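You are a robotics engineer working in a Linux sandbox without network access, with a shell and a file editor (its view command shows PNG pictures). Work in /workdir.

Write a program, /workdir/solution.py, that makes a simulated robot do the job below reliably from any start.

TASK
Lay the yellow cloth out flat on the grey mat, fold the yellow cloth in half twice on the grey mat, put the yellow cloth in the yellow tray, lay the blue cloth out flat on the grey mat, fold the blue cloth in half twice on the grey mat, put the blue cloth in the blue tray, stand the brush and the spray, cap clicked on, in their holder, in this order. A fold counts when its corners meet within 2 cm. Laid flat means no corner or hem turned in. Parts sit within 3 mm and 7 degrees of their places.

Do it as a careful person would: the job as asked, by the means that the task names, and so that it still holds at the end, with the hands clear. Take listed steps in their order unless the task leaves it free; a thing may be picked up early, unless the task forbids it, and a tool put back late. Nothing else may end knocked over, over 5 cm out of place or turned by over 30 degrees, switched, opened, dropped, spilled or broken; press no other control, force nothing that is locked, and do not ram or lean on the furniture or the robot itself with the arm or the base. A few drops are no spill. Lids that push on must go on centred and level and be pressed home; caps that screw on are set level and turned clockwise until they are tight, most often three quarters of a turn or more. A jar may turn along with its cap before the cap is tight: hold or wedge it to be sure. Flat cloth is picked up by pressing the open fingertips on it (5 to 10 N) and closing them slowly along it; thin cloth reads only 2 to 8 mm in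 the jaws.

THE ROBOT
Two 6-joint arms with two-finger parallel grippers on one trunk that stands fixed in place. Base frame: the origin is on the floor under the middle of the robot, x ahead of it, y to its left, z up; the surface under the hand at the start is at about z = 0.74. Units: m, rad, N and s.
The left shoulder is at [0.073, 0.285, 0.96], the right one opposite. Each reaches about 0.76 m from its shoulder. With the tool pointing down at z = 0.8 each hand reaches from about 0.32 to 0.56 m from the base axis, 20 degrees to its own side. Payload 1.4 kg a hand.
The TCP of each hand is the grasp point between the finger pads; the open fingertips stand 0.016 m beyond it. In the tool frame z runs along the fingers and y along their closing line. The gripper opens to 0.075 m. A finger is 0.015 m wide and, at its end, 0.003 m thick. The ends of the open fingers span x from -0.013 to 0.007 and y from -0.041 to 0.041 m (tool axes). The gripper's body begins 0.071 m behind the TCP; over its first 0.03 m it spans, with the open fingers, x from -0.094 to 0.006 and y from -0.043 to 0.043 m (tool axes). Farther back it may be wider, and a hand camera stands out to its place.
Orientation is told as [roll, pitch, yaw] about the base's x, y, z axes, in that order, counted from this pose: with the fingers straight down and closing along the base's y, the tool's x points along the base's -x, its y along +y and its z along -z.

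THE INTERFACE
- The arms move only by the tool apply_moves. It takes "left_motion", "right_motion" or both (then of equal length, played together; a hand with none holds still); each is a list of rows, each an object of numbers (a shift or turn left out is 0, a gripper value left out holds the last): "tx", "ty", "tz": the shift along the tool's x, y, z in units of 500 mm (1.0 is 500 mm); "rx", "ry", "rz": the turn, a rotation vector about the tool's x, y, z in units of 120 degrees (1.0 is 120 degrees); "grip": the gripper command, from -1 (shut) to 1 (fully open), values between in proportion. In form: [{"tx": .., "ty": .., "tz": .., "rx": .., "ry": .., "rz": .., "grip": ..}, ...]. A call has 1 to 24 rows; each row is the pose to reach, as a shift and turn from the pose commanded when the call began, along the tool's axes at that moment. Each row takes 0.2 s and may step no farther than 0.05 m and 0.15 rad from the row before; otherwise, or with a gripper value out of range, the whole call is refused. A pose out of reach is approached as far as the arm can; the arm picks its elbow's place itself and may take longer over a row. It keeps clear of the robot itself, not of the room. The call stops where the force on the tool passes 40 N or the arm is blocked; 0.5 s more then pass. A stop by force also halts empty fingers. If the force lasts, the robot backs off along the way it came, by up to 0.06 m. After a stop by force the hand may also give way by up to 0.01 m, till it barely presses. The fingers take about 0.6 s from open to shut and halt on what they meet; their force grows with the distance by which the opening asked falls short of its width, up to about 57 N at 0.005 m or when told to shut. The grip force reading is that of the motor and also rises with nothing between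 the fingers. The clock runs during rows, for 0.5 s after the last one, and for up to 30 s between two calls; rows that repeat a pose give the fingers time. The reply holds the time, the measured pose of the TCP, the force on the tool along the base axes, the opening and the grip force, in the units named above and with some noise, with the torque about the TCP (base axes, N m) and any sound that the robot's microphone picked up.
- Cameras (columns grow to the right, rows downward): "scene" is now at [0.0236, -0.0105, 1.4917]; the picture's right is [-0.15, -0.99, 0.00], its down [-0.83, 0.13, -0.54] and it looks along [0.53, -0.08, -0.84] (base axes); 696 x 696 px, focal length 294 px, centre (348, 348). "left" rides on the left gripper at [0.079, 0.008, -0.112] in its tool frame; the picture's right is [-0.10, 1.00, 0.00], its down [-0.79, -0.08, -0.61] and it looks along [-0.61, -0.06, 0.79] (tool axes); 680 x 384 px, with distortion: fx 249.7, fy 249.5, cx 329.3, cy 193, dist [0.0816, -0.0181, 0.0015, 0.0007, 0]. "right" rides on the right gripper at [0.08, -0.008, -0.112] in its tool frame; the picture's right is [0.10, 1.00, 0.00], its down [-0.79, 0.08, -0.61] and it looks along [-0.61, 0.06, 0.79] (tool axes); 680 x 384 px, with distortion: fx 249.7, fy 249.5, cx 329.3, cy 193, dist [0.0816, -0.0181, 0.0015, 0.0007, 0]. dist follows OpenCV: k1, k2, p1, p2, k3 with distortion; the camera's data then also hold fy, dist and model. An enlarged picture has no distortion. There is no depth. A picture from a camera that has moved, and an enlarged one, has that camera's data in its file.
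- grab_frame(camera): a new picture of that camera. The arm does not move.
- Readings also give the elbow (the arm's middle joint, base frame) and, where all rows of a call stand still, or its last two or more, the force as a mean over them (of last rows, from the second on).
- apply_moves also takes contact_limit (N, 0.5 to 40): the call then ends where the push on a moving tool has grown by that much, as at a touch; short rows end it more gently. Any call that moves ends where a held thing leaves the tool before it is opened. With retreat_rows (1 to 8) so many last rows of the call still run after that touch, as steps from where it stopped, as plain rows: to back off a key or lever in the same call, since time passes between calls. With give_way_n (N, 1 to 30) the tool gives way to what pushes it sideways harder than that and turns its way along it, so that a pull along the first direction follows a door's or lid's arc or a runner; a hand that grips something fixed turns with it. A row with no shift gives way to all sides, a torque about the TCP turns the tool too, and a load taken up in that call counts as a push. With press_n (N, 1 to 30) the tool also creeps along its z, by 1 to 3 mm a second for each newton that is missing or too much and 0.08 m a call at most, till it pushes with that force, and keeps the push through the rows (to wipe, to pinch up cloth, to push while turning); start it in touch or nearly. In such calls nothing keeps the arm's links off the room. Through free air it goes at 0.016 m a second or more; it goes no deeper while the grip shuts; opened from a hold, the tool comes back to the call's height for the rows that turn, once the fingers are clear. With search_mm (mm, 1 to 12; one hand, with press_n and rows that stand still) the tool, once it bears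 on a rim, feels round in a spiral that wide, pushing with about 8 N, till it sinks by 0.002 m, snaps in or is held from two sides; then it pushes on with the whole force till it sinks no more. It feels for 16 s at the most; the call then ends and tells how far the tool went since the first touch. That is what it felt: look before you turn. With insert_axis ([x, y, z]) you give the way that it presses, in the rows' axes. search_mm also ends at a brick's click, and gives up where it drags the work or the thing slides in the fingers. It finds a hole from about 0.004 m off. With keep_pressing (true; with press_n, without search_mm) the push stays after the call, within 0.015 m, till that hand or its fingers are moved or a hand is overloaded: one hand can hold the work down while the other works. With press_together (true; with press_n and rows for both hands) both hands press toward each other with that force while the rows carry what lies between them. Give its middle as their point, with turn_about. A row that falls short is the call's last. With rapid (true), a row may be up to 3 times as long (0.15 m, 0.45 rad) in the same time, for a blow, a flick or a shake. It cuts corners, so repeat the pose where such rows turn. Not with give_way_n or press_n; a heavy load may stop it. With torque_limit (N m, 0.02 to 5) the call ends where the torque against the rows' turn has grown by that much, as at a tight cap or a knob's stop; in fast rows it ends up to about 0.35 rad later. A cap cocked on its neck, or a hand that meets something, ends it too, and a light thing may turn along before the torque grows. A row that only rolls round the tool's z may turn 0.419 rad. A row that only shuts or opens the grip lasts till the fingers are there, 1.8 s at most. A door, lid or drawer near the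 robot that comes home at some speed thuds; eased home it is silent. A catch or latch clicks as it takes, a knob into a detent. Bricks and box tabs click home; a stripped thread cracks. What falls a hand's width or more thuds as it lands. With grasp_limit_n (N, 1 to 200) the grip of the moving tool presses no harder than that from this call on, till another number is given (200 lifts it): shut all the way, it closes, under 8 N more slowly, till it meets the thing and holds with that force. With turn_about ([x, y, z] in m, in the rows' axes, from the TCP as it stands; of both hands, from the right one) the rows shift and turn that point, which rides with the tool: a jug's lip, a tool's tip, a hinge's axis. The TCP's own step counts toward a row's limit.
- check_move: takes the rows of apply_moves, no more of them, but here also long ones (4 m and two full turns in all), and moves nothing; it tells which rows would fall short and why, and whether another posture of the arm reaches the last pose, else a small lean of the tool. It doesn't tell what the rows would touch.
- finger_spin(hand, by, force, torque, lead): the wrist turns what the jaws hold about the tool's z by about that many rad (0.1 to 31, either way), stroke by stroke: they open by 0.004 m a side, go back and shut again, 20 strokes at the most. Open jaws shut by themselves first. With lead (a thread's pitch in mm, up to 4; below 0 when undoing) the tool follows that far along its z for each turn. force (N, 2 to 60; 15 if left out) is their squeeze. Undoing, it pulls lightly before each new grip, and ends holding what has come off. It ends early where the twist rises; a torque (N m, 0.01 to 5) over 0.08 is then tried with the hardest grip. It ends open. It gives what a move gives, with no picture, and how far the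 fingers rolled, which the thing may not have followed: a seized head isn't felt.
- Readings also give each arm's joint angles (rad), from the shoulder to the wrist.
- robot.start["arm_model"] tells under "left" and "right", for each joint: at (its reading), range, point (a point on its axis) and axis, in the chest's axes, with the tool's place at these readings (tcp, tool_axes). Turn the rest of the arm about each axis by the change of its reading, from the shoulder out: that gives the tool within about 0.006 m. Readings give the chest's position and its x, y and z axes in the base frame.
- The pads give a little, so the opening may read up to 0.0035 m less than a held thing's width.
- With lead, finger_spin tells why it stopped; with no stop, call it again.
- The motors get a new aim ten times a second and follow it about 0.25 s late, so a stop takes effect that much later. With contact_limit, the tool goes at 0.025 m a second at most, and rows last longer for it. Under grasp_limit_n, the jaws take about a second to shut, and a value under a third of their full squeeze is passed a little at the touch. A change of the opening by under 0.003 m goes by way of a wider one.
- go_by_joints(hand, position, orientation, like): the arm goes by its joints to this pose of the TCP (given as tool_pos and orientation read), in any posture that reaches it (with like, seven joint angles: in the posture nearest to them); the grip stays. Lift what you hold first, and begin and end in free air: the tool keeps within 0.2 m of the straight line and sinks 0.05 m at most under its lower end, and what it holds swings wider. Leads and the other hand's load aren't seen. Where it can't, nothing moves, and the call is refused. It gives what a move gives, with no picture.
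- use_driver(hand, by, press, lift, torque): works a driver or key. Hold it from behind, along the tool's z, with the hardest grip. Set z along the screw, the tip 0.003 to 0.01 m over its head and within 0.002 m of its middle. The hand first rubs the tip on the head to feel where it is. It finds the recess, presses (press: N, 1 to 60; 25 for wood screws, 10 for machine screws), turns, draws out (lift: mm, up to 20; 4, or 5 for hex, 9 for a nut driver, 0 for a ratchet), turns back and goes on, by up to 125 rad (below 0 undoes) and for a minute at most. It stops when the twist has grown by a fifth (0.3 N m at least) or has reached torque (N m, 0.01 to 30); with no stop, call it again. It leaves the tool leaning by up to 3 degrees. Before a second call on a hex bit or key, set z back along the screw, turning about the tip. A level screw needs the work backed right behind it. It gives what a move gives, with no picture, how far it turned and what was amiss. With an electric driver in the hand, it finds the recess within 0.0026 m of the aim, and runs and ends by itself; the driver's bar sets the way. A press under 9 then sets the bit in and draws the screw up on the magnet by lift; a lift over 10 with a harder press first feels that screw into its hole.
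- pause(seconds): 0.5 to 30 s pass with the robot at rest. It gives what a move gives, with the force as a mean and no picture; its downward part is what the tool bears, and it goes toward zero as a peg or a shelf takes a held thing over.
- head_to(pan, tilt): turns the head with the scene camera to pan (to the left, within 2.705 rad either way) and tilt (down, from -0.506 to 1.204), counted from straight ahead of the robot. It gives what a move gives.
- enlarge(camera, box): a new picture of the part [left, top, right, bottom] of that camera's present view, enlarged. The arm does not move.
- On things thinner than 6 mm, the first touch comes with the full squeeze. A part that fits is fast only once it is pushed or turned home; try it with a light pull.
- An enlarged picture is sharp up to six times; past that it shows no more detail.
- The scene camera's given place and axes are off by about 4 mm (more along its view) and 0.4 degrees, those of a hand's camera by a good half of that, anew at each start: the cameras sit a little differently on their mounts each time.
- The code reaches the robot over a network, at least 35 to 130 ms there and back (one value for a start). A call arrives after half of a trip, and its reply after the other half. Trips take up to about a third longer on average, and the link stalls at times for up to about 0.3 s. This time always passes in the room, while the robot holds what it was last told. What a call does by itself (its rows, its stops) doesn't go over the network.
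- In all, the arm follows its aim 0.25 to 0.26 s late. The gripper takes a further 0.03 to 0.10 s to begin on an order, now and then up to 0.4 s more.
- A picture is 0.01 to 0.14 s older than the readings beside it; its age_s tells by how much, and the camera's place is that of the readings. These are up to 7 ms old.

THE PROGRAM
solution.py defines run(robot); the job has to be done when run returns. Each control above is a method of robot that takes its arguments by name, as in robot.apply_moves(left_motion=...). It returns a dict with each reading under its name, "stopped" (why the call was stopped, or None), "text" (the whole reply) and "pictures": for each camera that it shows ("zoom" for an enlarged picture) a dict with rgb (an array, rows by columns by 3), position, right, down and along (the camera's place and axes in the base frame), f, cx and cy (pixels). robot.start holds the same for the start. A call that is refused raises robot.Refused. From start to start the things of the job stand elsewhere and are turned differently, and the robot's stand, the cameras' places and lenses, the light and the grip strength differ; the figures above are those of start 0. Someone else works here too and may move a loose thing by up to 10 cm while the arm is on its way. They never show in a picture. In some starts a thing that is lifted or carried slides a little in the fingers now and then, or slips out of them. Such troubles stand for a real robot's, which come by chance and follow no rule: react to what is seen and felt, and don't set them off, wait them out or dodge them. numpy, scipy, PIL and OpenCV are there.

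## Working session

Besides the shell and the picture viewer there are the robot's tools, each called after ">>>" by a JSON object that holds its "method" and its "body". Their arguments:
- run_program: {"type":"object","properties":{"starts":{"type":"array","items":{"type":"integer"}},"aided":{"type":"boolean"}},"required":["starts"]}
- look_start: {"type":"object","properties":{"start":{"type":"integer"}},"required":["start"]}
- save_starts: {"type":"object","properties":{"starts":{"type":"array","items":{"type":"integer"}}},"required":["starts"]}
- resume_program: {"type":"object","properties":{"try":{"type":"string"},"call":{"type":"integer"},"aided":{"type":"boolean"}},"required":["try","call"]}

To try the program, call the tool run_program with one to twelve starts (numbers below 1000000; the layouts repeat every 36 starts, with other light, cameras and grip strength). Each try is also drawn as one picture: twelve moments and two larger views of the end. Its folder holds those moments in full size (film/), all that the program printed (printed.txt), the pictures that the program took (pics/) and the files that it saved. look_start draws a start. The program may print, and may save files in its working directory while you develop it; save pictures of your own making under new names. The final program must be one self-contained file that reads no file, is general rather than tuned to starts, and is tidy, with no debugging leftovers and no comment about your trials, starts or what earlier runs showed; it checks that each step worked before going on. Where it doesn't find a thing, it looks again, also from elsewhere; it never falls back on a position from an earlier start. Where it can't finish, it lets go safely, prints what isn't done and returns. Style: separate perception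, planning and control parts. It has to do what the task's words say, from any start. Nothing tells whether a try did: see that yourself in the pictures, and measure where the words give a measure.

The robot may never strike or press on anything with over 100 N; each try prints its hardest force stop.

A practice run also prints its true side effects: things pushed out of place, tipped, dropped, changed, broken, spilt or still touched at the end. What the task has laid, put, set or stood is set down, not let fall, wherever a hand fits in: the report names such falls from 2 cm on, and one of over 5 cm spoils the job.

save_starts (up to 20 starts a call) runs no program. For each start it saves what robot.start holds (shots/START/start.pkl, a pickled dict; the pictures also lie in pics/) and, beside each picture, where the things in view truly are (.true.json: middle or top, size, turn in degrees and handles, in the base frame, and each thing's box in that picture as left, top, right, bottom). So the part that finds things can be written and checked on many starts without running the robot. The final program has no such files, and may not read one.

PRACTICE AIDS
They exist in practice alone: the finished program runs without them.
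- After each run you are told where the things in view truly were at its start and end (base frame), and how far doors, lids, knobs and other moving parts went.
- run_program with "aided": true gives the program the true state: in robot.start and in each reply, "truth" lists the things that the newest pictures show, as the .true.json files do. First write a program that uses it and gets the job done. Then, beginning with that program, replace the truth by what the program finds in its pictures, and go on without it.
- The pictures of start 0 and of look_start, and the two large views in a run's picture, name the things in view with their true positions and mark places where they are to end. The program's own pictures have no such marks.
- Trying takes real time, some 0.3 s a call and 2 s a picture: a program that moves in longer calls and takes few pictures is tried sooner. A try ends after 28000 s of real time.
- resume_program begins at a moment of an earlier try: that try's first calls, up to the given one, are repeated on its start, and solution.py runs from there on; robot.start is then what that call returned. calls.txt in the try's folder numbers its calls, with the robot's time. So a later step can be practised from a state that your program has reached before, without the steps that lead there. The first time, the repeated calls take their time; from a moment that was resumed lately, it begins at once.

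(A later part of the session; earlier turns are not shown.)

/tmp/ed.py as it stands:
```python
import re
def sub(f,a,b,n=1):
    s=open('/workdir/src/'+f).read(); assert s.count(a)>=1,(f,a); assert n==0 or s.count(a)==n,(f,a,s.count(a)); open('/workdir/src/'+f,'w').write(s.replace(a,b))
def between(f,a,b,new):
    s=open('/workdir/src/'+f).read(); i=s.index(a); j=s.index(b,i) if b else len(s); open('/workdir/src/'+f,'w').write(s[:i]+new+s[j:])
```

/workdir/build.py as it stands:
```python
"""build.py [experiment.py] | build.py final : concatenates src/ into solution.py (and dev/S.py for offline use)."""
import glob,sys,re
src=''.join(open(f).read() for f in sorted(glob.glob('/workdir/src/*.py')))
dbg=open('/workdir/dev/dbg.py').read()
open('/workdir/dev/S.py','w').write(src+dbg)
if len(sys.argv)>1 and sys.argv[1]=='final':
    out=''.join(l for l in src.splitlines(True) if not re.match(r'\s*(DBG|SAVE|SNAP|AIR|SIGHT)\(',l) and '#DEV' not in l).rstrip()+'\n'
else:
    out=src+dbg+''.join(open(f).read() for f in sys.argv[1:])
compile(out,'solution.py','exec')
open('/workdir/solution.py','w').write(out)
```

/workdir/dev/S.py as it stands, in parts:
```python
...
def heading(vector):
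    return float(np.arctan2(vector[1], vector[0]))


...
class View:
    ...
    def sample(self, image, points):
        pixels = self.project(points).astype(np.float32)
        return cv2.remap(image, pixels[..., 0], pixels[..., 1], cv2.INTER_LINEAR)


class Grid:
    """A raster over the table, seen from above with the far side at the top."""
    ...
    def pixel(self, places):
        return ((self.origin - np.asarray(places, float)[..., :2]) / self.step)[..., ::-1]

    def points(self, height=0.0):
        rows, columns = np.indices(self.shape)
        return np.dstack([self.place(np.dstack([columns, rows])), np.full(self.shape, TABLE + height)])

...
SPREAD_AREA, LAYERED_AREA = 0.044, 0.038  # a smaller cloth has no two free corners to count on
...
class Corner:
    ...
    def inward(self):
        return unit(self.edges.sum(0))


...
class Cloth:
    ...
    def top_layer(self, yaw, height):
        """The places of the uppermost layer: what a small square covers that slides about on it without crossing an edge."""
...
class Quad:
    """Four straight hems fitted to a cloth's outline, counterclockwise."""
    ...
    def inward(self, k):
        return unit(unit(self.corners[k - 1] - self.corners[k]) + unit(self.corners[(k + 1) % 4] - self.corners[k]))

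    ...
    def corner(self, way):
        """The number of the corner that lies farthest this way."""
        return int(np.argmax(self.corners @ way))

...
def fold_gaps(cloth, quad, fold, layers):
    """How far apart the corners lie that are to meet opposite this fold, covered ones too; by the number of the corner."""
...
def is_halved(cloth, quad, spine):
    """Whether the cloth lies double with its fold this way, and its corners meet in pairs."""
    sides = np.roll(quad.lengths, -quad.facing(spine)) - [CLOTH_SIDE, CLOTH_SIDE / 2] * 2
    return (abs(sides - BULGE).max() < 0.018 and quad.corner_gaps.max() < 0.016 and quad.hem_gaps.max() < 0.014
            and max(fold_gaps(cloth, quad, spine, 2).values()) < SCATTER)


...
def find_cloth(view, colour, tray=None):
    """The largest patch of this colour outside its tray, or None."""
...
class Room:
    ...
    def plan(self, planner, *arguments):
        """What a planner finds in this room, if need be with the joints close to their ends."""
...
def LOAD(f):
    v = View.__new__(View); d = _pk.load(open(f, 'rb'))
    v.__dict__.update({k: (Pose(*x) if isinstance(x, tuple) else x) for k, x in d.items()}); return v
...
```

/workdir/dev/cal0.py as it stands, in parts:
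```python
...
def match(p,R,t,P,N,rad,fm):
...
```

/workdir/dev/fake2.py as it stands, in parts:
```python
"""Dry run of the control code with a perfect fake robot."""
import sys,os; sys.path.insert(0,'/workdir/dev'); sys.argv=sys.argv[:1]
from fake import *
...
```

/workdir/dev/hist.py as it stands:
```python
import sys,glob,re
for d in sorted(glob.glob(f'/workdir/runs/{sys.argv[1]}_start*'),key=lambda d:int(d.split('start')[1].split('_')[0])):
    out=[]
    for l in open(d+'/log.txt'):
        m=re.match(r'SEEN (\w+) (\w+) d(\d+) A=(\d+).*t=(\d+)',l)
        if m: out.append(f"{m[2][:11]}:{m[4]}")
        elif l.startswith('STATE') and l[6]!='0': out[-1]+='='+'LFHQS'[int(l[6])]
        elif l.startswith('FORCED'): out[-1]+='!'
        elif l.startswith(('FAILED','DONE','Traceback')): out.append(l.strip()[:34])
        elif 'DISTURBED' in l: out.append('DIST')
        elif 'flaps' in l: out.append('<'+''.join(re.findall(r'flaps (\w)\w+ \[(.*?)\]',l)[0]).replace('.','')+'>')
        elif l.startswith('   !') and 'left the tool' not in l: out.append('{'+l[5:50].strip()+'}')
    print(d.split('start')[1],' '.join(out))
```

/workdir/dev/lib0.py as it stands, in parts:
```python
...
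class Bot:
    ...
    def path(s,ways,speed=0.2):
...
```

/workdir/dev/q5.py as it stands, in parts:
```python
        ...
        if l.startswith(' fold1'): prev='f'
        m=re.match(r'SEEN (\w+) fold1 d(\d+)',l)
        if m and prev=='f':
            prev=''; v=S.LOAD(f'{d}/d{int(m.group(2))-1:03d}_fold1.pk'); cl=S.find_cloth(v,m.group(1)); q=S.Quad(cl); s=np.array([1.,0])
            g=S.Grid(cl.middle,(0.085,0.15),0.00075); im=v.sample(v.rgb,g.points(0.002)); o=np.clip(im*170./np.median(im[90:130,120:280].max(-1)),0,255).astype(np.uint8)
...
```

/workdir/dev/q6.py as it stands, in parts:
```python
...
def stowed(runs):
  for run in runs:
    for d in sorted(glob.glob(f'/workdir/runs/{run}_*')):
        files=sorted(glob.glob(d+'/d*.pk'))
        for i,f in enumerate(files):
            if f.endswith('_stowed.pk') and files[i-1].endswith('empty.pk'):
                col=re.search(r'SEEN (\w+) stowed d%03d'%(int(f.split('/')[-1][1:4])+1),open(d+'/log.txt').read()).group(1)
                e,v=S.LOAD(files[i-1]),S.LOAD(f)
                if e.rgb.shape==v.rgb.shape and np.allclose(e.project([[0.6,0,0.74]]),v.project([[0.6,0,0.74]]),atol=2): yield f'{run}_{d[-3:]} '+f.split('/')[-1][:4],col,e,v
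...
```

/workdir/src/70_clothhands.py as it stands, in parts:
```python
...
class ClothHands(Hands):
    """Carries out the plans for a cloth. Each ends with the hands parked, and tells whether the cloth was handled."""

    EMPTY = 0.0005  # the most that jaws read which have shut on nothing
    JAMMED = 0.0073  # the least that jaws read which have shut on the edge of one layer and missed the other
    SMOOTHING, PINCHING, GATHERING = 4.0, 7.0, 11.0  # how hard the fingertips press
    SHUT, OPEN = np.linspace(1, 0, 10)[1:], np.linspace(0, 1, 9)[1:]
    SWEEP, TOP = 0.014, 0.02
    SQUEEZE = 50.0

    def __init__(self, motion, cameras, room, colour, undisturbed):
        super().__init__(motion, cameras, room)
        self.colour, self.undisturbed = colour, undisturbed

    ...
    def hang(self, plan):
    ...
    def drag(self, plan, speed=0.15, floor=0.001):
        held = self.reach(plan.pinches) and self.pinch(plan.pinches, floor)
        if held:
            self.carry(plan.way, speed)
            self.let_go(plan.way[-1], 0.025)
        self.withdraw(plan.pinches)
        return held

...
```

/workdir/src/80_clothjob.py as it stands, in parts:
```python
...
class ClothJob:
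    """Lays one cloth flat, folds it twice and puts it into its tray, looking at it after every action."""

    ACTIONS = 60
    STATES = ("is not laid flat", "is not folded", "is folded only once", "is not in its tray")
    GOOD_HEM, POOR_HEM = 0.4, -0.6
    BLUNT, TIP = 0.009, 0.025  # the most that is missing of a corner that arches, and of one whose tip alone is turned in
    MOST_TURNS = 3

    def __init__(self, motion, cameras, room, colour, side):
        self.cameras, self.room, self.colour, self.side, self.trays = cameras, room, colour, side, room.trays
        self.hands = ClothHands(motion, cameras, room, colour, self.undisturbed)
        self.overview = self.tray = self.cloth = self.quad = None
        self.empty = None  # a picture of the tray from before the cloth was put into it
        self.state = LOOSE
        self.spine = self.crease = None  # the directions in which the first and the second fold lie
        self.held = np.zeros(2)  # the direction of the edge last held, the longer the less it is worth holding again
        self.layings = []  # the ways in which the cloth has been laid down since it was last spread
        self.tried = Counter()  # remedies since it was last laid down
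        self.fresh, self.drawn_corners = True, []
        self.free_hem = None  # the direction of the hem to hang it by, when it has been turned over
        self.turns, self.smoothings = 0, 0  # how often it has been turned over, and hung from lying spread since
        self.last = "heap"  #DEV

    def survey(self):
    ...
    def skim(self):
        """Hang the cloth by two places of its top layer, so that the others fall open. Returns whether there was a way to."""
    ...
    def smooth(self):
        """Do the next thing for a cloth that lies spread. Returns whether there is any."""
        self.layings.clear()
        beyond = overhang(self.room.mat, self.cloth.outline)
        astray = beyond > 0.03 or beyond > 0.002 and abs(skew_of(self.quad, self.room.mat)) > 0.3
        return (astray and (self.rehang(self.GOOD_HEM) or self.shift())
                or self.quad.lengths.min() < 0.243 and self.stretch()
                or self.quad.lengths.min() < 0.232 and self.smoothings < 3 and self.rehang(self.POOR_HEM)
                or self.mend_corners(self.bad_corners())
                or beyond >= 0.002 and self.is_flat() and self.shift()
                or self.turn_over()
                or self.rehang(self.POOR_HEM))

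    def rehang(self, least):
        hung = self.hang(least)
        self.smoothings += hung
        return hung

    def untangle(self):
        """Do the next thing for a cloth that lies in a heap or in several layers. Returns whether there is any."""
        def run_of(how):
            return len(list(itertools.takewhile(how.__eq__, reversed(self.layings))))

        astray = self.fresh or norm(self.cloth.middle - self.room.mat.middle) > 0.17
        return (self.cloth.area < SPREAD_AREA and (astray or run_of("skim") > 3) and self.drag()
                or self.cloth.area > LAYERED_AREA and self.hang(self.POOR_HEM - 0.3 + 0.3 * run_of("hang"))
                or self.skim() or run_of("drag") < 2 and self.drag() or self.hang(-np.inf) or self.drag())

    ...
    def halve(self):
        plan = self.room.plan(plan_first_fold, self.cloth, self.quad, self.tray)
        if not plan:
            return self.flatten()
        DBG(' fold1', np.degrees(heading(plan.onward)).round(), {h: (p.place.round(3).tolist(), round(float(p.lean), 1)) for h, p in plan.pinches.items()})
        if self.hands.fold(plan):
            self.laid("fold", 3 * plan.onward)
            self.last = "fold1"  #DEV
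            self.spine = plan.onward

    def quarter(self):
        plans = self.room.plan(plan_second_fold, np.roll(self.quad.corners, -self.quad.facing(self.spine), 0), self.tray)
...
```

View /tmp/a.png

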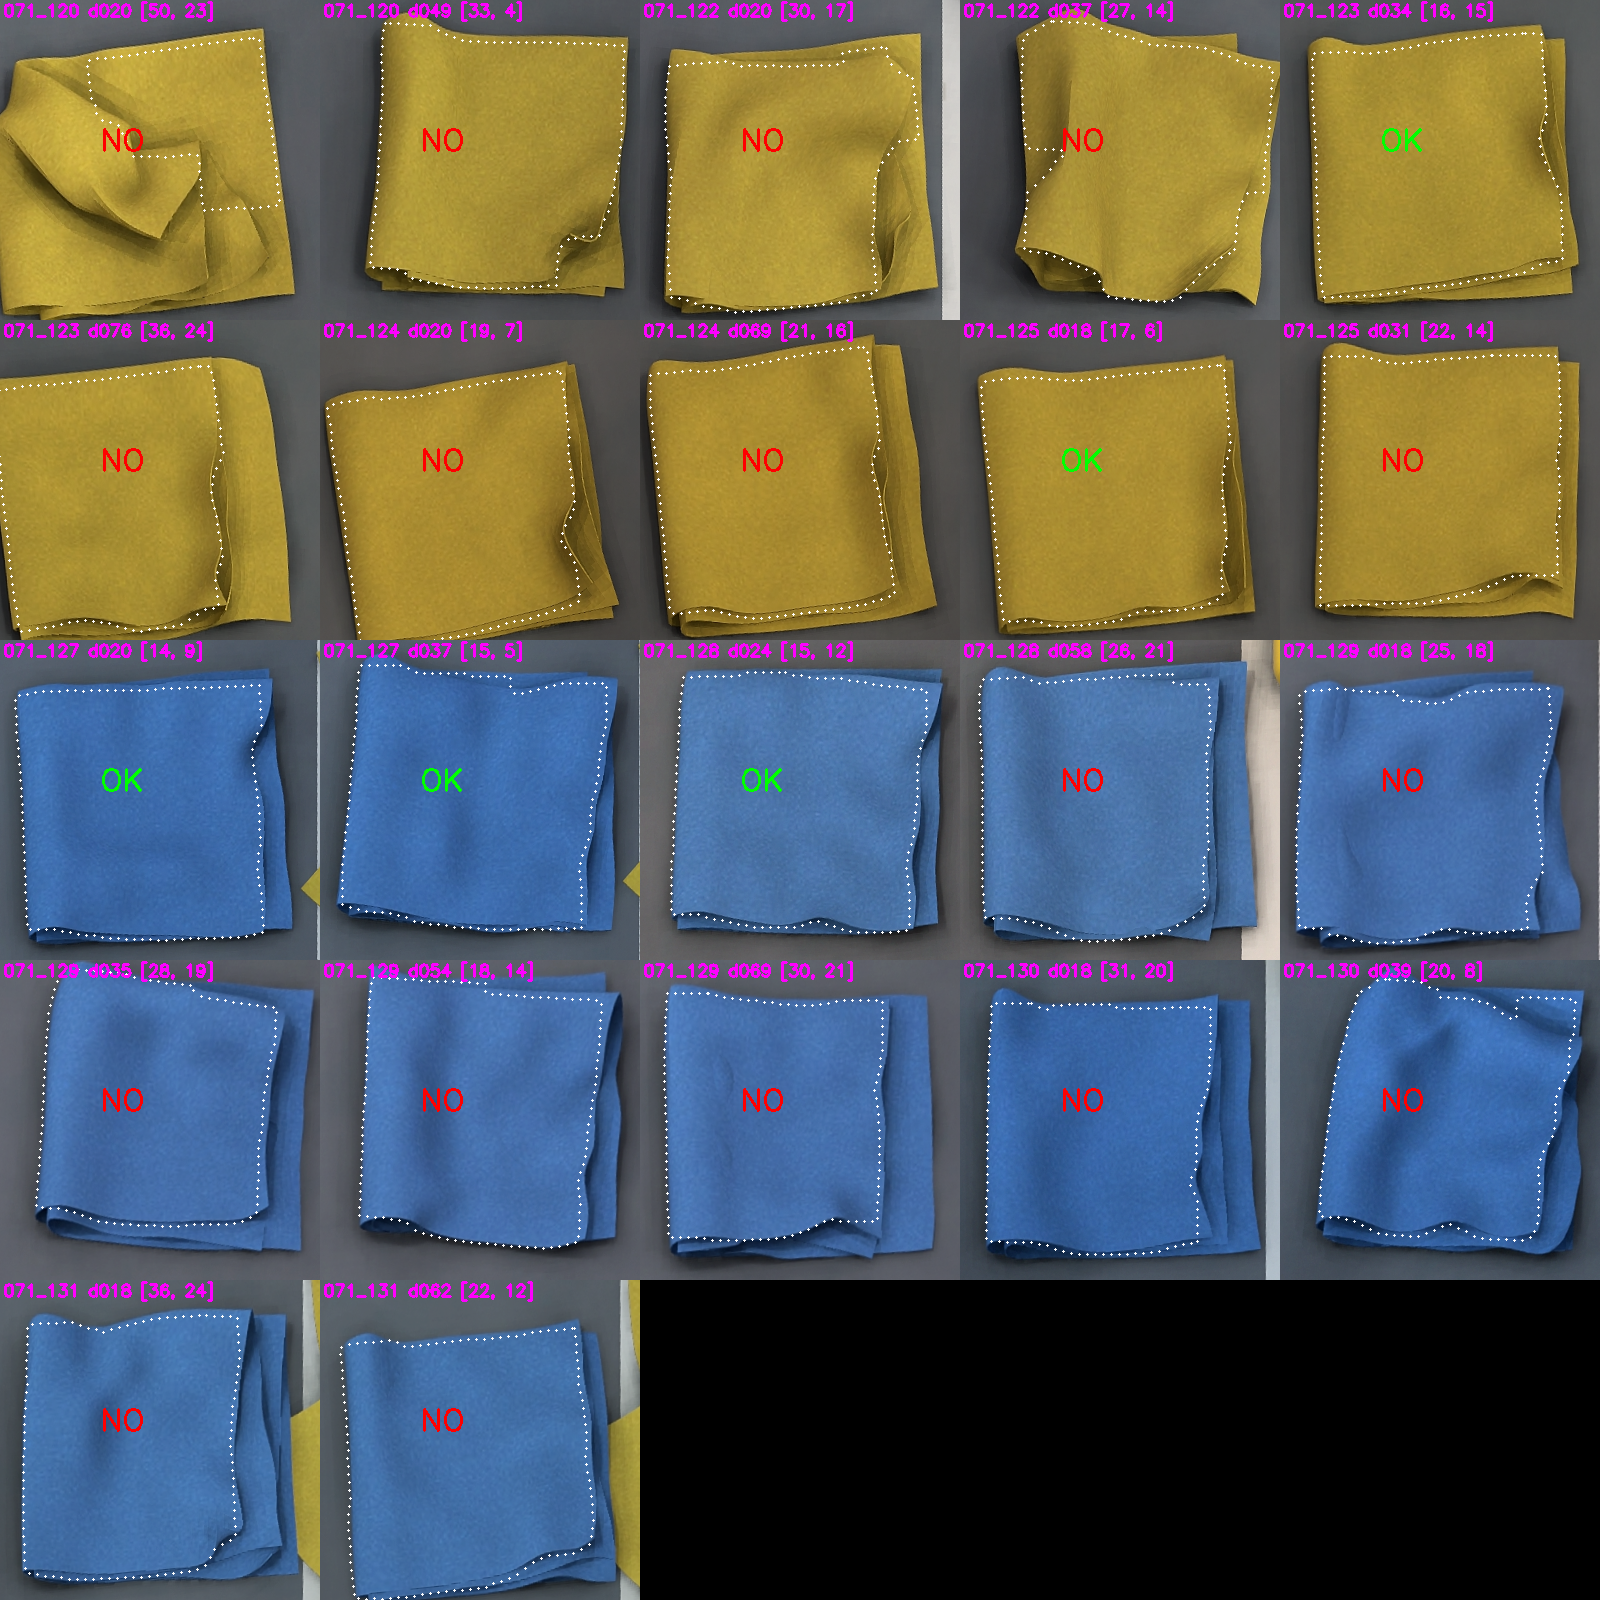

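```bash
cd /workdir && cat > dev/q7.py <<'EOF'
"""q7.py RUNS: rejected first folds."""
import sys,glob,re,cv2; sys.path.insert(0,'/workdir/dev'); import S,numpy as np
ims=[]
for run in sys.argv[1].split(','):
  for d in sorted(glob.glob(f'/workdir/runs/{run}_*')):
    for l in open(d+'/log.txt'):
        m=re.match(r'SEEN (\w+) fold1 d(\d+)',l)
        if m:
            v=S.LOAD(f'{d}/d{int(m.group(2))-1:03d}_fold1.pk'); cl=S.find_cloth(v,m.group(1)); q=S.Quad(cl); s=np.array([1.,0])
            if not S.is_halved(cl,q,s):
                g=S.Grid(cl.middle,np.array([0.085,0.155]),0.0006); im=v.sample(v.rgb,g.points(0.002)); im=np.clip(im*170./np.median(im[100:180,200:300].max(-1)),0,255).astype(np.uint8).copy()
                for p in cl.top_layer(S.heading(q.inward(0))+np.pi/4,0.004)[::8]: cv2.circle(im,tuple(g.pixel(p).round().astype(int).tolist()),1,(255,255,255),-1)
                cv2.putText(im,f'{d[-4:]} {m.group(2)} {[round(x*1e3) for x in S.fold_gaps(cl,q,s,2).values()]}',(3,16),0,0.55,(255,0,255),2); ims.append(cv2.resize(im,(516,283)))
print(len(ims)); ims=ims[:12]; ims+=[ims[0]*0]*(-len(ims)%3)
cv2.imwrite('/tmp/a.png',np.vstack([np.hstack(ims[k:k+3]) for k in range(0,len(ims),3)])[...,::-1])
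EOF
python3 dev/q7.py 068,071; cat dev/fake2.py | head -60; python3 dev/hist.py 068 | cut -c1-400
```

```text
10
"""Dry run of the control code with a perfect fake robot."""
import sys,os; sys.path.insert(0,'/workdir/dev'); sys.argv=sys.argv[:1]
from fake import *
import S as _unused
import importlib; S=sys.modules['sol']
os.chdir('/tmp'); open('log.txt','w').close()
class F2(Fake):
    Refused=RuntimeError; thick=0.0015
    def reply(s):
        r=Fake.reply(s); r['text']='heard: snap'
        for h in S.HANDS: r[h+'_gripper_width']=max(s.w[h],s.thick); r[h+'_joint angles']=[0]*7
        return r
r=F2(); m=S.Motion(r); c=S.Cameras(m); mat=S.Square(np.array([0.433,0.01]),0.0); room=S.Room(m.arms,mat)
V=S.LOAD('/workdir/runs/022_start0/d001_items.pk'); c.scene=lambda *a,**k: V; c.close_up=lambda *a: V; c.whole=lambda *a: V
j=S.ItemJob(m,c,room); j.look(); print(j.bodies.keys(),j.holder)
for k in (S.BRUSH,S.CAP,S.SPRAY):
    r.thick=2*k.radius; b=j.bodies[k]
    print(k.name,j.bring(b,S.cap_seat(j.bodies[S.SPRAY]) if k is S.CAP else S.socket_seat(j.holder,k),j.collar_seen if k is S.CAP else lambda: j.socket_seen(k)),r.t)
r.thick=0.032; j.make_room(j.bodies[S.SPRAY]); j.hand.stand_down(); r.thick=0.0015
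for f in ('/workdir/runs/022_start18/d041_items.pk',):
    import glob; V=S.LOAD(sorted(glob.glob('/workdir/runs/022_start18/d*_items.pk'))[-1]); j.holder=None; j.look(); print(j.bodies)
V=S.LOAD('/workdir/runs/022_start0/d001_items.pk'); j.holder=None; j.look()
S.hangs_from=lambda *a: False; S.ClothJob.look=lambda s: None
from t_feas import synth,rect
cj=S.ClothJob(m,c,room,'yellow',1); cj.hands.undisturbed=lambda: True; cj.hands.has_all_layers=lambda *a: True; cj.tray=S.Square(mat.place([0.14,0.272]),0.0); room.trays['yellow']=cj.tray
cj.cloth,cj.quad=synth(rect(mat.middle,0.02,0.25,0.25)); cj.halve(); print('halved',r.t,cj.spine)
cj.cloth,cj.quad=synth(rect(mat.middle,S.heading(cj.spine),0.125,0.25)); cj.quarter(); print('quartered',r.t,cj.crease)
cj.cloth,cj.quad=synth(rect(mat.middle+[-0.04,0.05],S.heading(cj.crease),0.125,0.125)); cj.stow(); print('stowed',r.t,cj.last)
cj.cloth,cj.quad=synth(rect(mat.middle,0.02,0.25,0.25)); print(cj.mend_corner(0),cj.mend_corner(0),cj.stretch(),cj.hang(-9),r.t)
108 heap:293 drag:556 stretch:570 stretch:612 stretch:609 stretch:604 corner_wipe:604 turn:477 corner_wipe:478 hang:627 corner_wipe:631=F fold1:337=H over:171 fold2:171=Q stowed:158=S DONE yellow [#251 t=332.4 real=313 heap:180 drag:260 skim:632=F fold1:337=H over:203 fold2:205 skim:321 skim:608 stretch:615 stretch:621=F fold1:331=H over:166 fold2:169=Q stowed:157=S DONE blue [#507 t=697.2 real=69
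109 heap:168 drag:586 stretch:592 stretch:592 hang:613 stretch:614 shift:622=F fold1:334=H over:165 fold2:166=Q stowed:131=S DONE blue [#198 t=254.3 real=246] heap:313 drag:553 stretch:551 hang:642 corner_wipe:640 corner_wipe:640 turn:512 corner_wipe:516 hang:574 stretch:627 corner_wipe:629 hang:589 stretch:629=F fold1:331=H over:196 fold2:204 skim:473 hang:611 stretch:622 corner_wipe:621=F fold1:
110 heap:267 drag:593 stretch:626 hang:622 corner_wipe:618 corner_wipe:620 turn:531 corner_wipe:528 hang:632 corner_wipe:633 turn:509 hang:453 skim:412 skim:295 skim:241 skim:351 drag:344 drag:339 skim:583 stretch:598 stretch:598 corner_wipe:599 turn:483 stretch:497 stretch:499 hang:449 hang:450 hang:628 shift:628=F fold1:326=H over:162 fold2:165=Q stowed:145=S DONE yellow [#570 t=812.2 real=849
111 heap:179 drag:238 skim:457 hang:516 hang:608 stretch:630=F fold1:335=H over:168 fold2:169=Q stowed:147=S DONE blue [#198 t=286.6 real=303] heap:307 drag:566 stretch:581 stretch:616 hang:612 stretch:640=F fold1:338=H over:169 fold2:176 skim:306 skim:312 skim:376 skim:340 drag:449 hang:616 stretch:625 corner_wipe:618=F fold1:345 skim:577 stretch:597 FAILED time
112 heap:304 drag:500 hang:577 stretch:613 corner_wipe:608 hang:621 corner_wipe:616 hang:616 stretch:628 corner_wipe:622=F fold1:333=H over:159 fold2:180 skim:354 skim:528 skim:571 stretch:588 hang:611 stretch:621 corner_wipe:620 hang:626=F fold1:322=H over:154 fold2:177=Q stowed:175=S DONE yellow [#457 t=645.7 real=640 heap:221 drag:585 hang:635=F fold1:327=H over:159 fold2:183 skim:242 skim:242 
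113 heap:181 drag:284 skim:637=F fold1:340=H over:200 fold2:203 skim:513 shift:570 hang:622 stretch:630 corner_wipe:622 turn:563 corner_wipe:561 hang:654=F fold1:333 skim:547 hang:565 hang:622=F fold1:345 skim:640=F fold1:344=H over:204 fold2:207 skim:508 hang:595 stretch:621 corner_wipe:620 hang:603 stretch:607 corner_wipe:611 hang:586 stretch:634=F fold1:334=H over:168 fold2:169 FAILED time
114 heap:288 drag:566 stretch:530 hang:639 corner_wipe:634=F fold1:332=H over:152 fold2:158 skim:253 skim:603 stretch:610=F fold1:336 skim:412 hang:611 stretch:604 stretch:602 hang:644=F fold1:339=H over:171 fold2:171=Q stowed:161=S DONE yellow [#408 t=571.0 real=604 heap:209 drag:530 hang:608 stretch:615 corner_wipe:613 hang:596 stretch:625=F fold1:339=H over:201 fold2:209 skim:449 stretch:469 FA
115 heap:198 drag:322 skim:516 stretch:555 hang:594 stretch:628=F fold1:334=H over:209 fold2:211 skim:213 drag:196 skim:234 skim:226 skim:223 skim:382 drag:208 skim:247 skim:256 skim:257 skim:378 drag:169 skim:380 hang:362 skim:539 stretch:544 hang:566 FAILED time
116 heap:304 drag:303 drag:569 stretch:583 stretch:605 stretch:619 shift:632 corner_wipe:630 turn:514 corner_wipe:514 hang:553 stretch:630 corner_wipe:622 stretch:635 shift:644=F fold1:328=H over:151 fold2:161 skim:313 skim:552 stretch:589 stretch:610=F fold1:325=H over:175 fold2:176 skim:241 skim:501 stretch:493 hang:481 hang:523 stretch:538 FAILED time
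117 heap:179 drag:225 skim:622=F fold1:328=H over:176 fold2:182 skim:429 hang:637 corner_wipe:631=F fold1:340=H over:171 fold2:172=Q stowed:134=S DONE blue [#253 t=353.8 real=374] heap:305 drag:512 hang:607 stretch:611 stretch:637 corner_wipe:635 turn:559 corner_wipe:560 hang:654 corner_wipe:651=F fold1:334=H over:170 fold2:180 skim:178 skim:275 skim:625 stretch:621 corner_wipe:619=F fold1:330=H o
118 heap:278 drag:437 hang:461 stretch:497 hang:434 hang:393 hang:539 stretch:605 stretch:624=F fold1:339=H over:189 fold2:191 skim:452 hang:582 stretch:617 corner_wipe:616 turn:555 corner_wipe:555 hang:595 stretch:584 stretch:588 hang:644 corner_wipe:637=F fold1:342=H over:200 fold2:205 skim:469 hang:593 stretch:631 shift:635=F fold1:326=H over:168 fold2:173 FAILED time
119 heap:182 drag:458 stretch:529 hang:579 stretch:566 stretch:598 stretch:620 stretch:622 corner_pull:637 shift:638=F fold1:336=H over:167 fold2:167=Q stowed:140 drag:266 skim:549 hang:555 stretch:619 shift:629=F fold1:335=H over:195 fold2:193 skim:434 hang:539 stretch:559 stretch:551 hang:556 stretch:548 stretch:547 hang:532 stretch:526 stretch:548 hang:524 stretch:553 stretch:562 hang:562 FAILE
```

View /tmp/a.png

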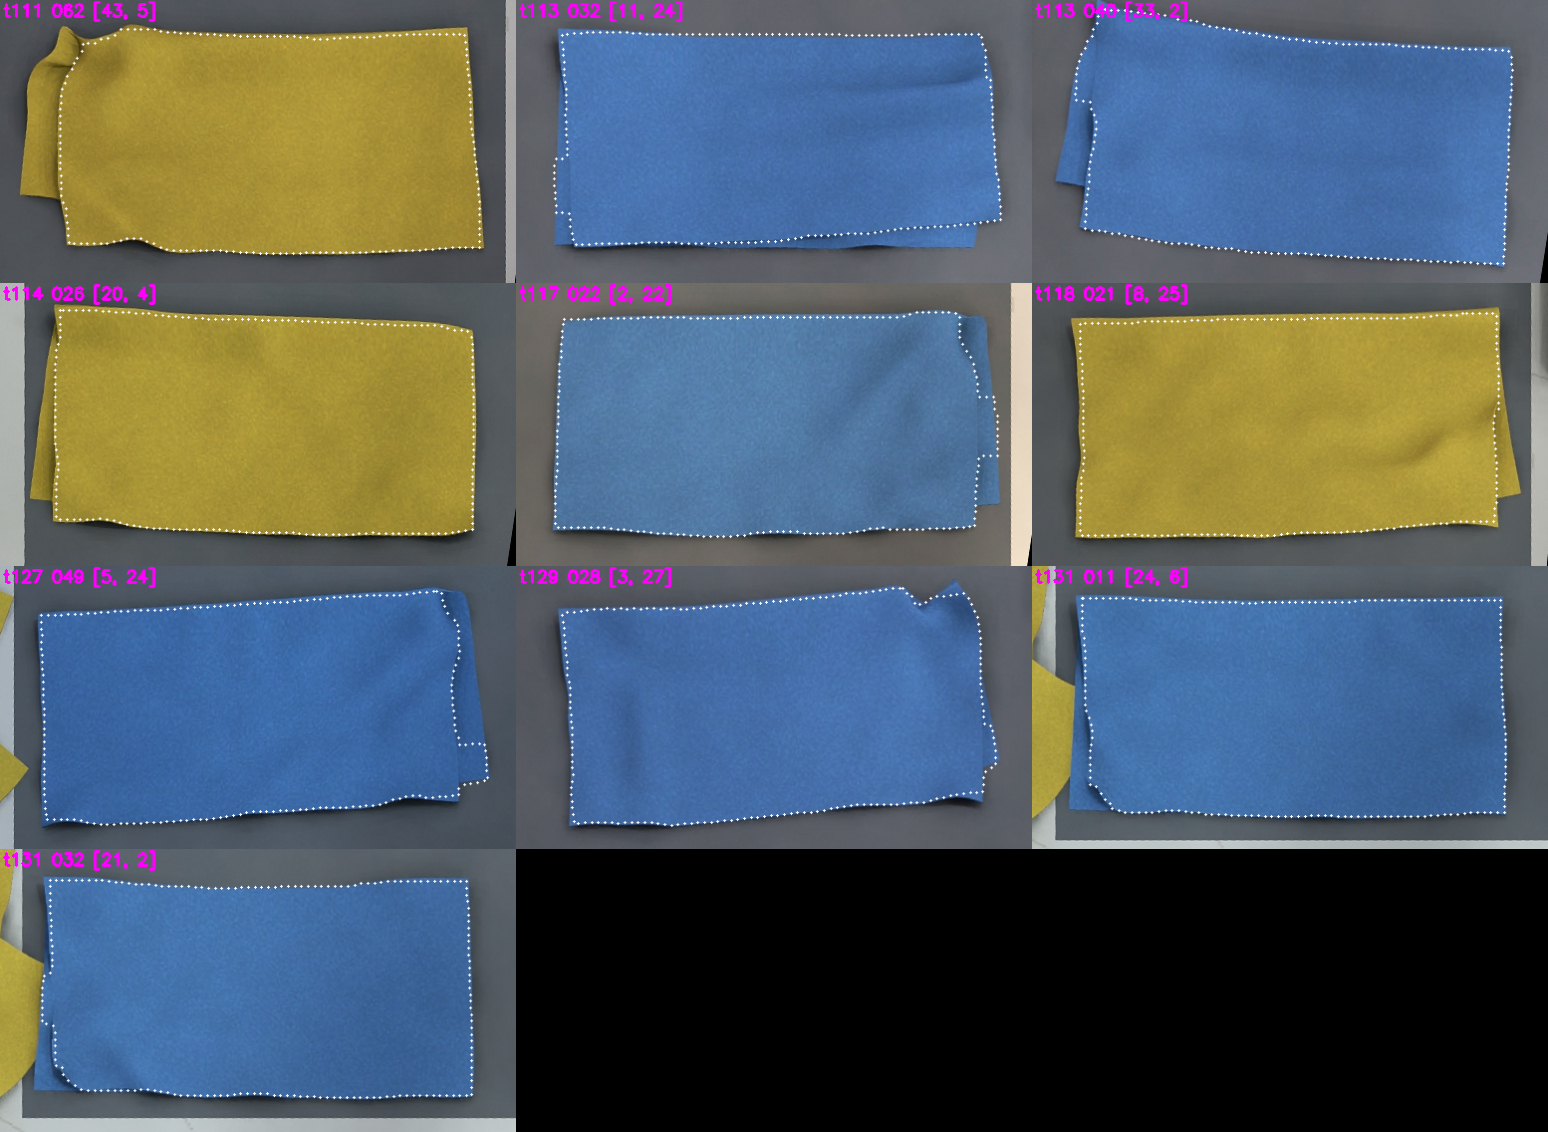

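```bash
cd /workdir && cat > /tmp/e.py <<'EOF'
import sys; sys.path.insert(0,'/workdir/dev')
from ed import *
sub('70_clothhands.py','4.0, 7.0, 11.0','4.0, 7.0, 10.0')
sub('80_clothjob.py','ACTIONS = 60','ACTIONS = 120')
sub('80_clothjob.py','''        self.turns, self.smoothings = 0, 0  # how often it has been turned over, and hung from lying spread since
''','''        self.turns, self.smoothings = 0, 0  # how often it has been turned over, and hung from lying spread since
        self.unhemmings = 0  # how often a hem has had to be opened
''')
sub('80_clothjob.py','''self.quad.lengths.min() < 0.232 and self.smoothings < 3 and self.rehang(self.POOR_HEM)''','''self.quad.lengths.min() < 0.232 and self.unhem()''')
sub('80_clothjob.py','''    def rehang(self, least):''','''    def unhem(self):
        """Let a hem that is turned in fall open; where hanging the cloth does not do it, by its top layer or a corner."""
        self.unhemmings += 1
        return (self.unhemmings % 6 == 3 and self.skim() or self.unhemmings % 6 == 5 and self.drag()
                or self.rehang(self.POOR_HEM))

    def rehang(self, least):''')
sub('80_clothjob.py','''        return (self.cloth.area < SPREAD_AREA and (astray or run_of("skim") > 3) and self.drag()
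                or self.cloth.area > LAYERED_AREA and self.hang(self.POOR_HEM - 0.3 + 0.3 * run_of("hang"))
                or self.skim()''','''        return (self.cloth.area < SPREAD_AREA and astray and self.drag()
                or self.cloth.area > LAYERED_AREA and self.hang(self.POOR_HEM - 0.3 + 0.3 * run_of("hang"))
                or run_of("skim") > 3 and self.drag()
                or self.skim()''')
sub('80_clothjob.py','''            self.spine = plan.onward
''','''            self.spine = plan.onward
            self.turns = self.smoothings = self.unhemmings = 0
''')
EOF
python3 /tmp/e.py && python3 build.py dev/e37.py && timeout 500 python3 dev/fake2.py 2>&1 | tail -12 | cut -c1-300
```

```text
dict_keys([Kind(name='brush', colour='brown', radius=0.011, coloured=0.048, height=0.094, grip_height=0.043), Kind(name='spray', colour='teal', radius=0.016, coloured=0.062, height=0.095, grip_height=0.047), Kind(name='cap', colour='black', radius=0.0114, coloured=0.028, height=0.028, grip_height=0.
brush True 18.800000000000004
cap True 39.1
spray True 58.30000000000002
{Kind(name='brush', colour='brown', radius=0.011, coloured=0.048, height=0.094, grip_height=0.043): Body(kind=Kind(name='brush', colour='brown', radius=0.011, coloured=0.048, height=0.094, grip_height=0.043), foot=array([ 0.476 , -0.3821,  0.743 ]), axis=array([0., 0., 1.])), Kind(name='spray', colo
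halved 99.40000000000005 [1. 0.]
quartered 133.20000000000007 [-0.  1.]
stowed 151.70000000000005 stowed
True False False True 191.5999999999999
```

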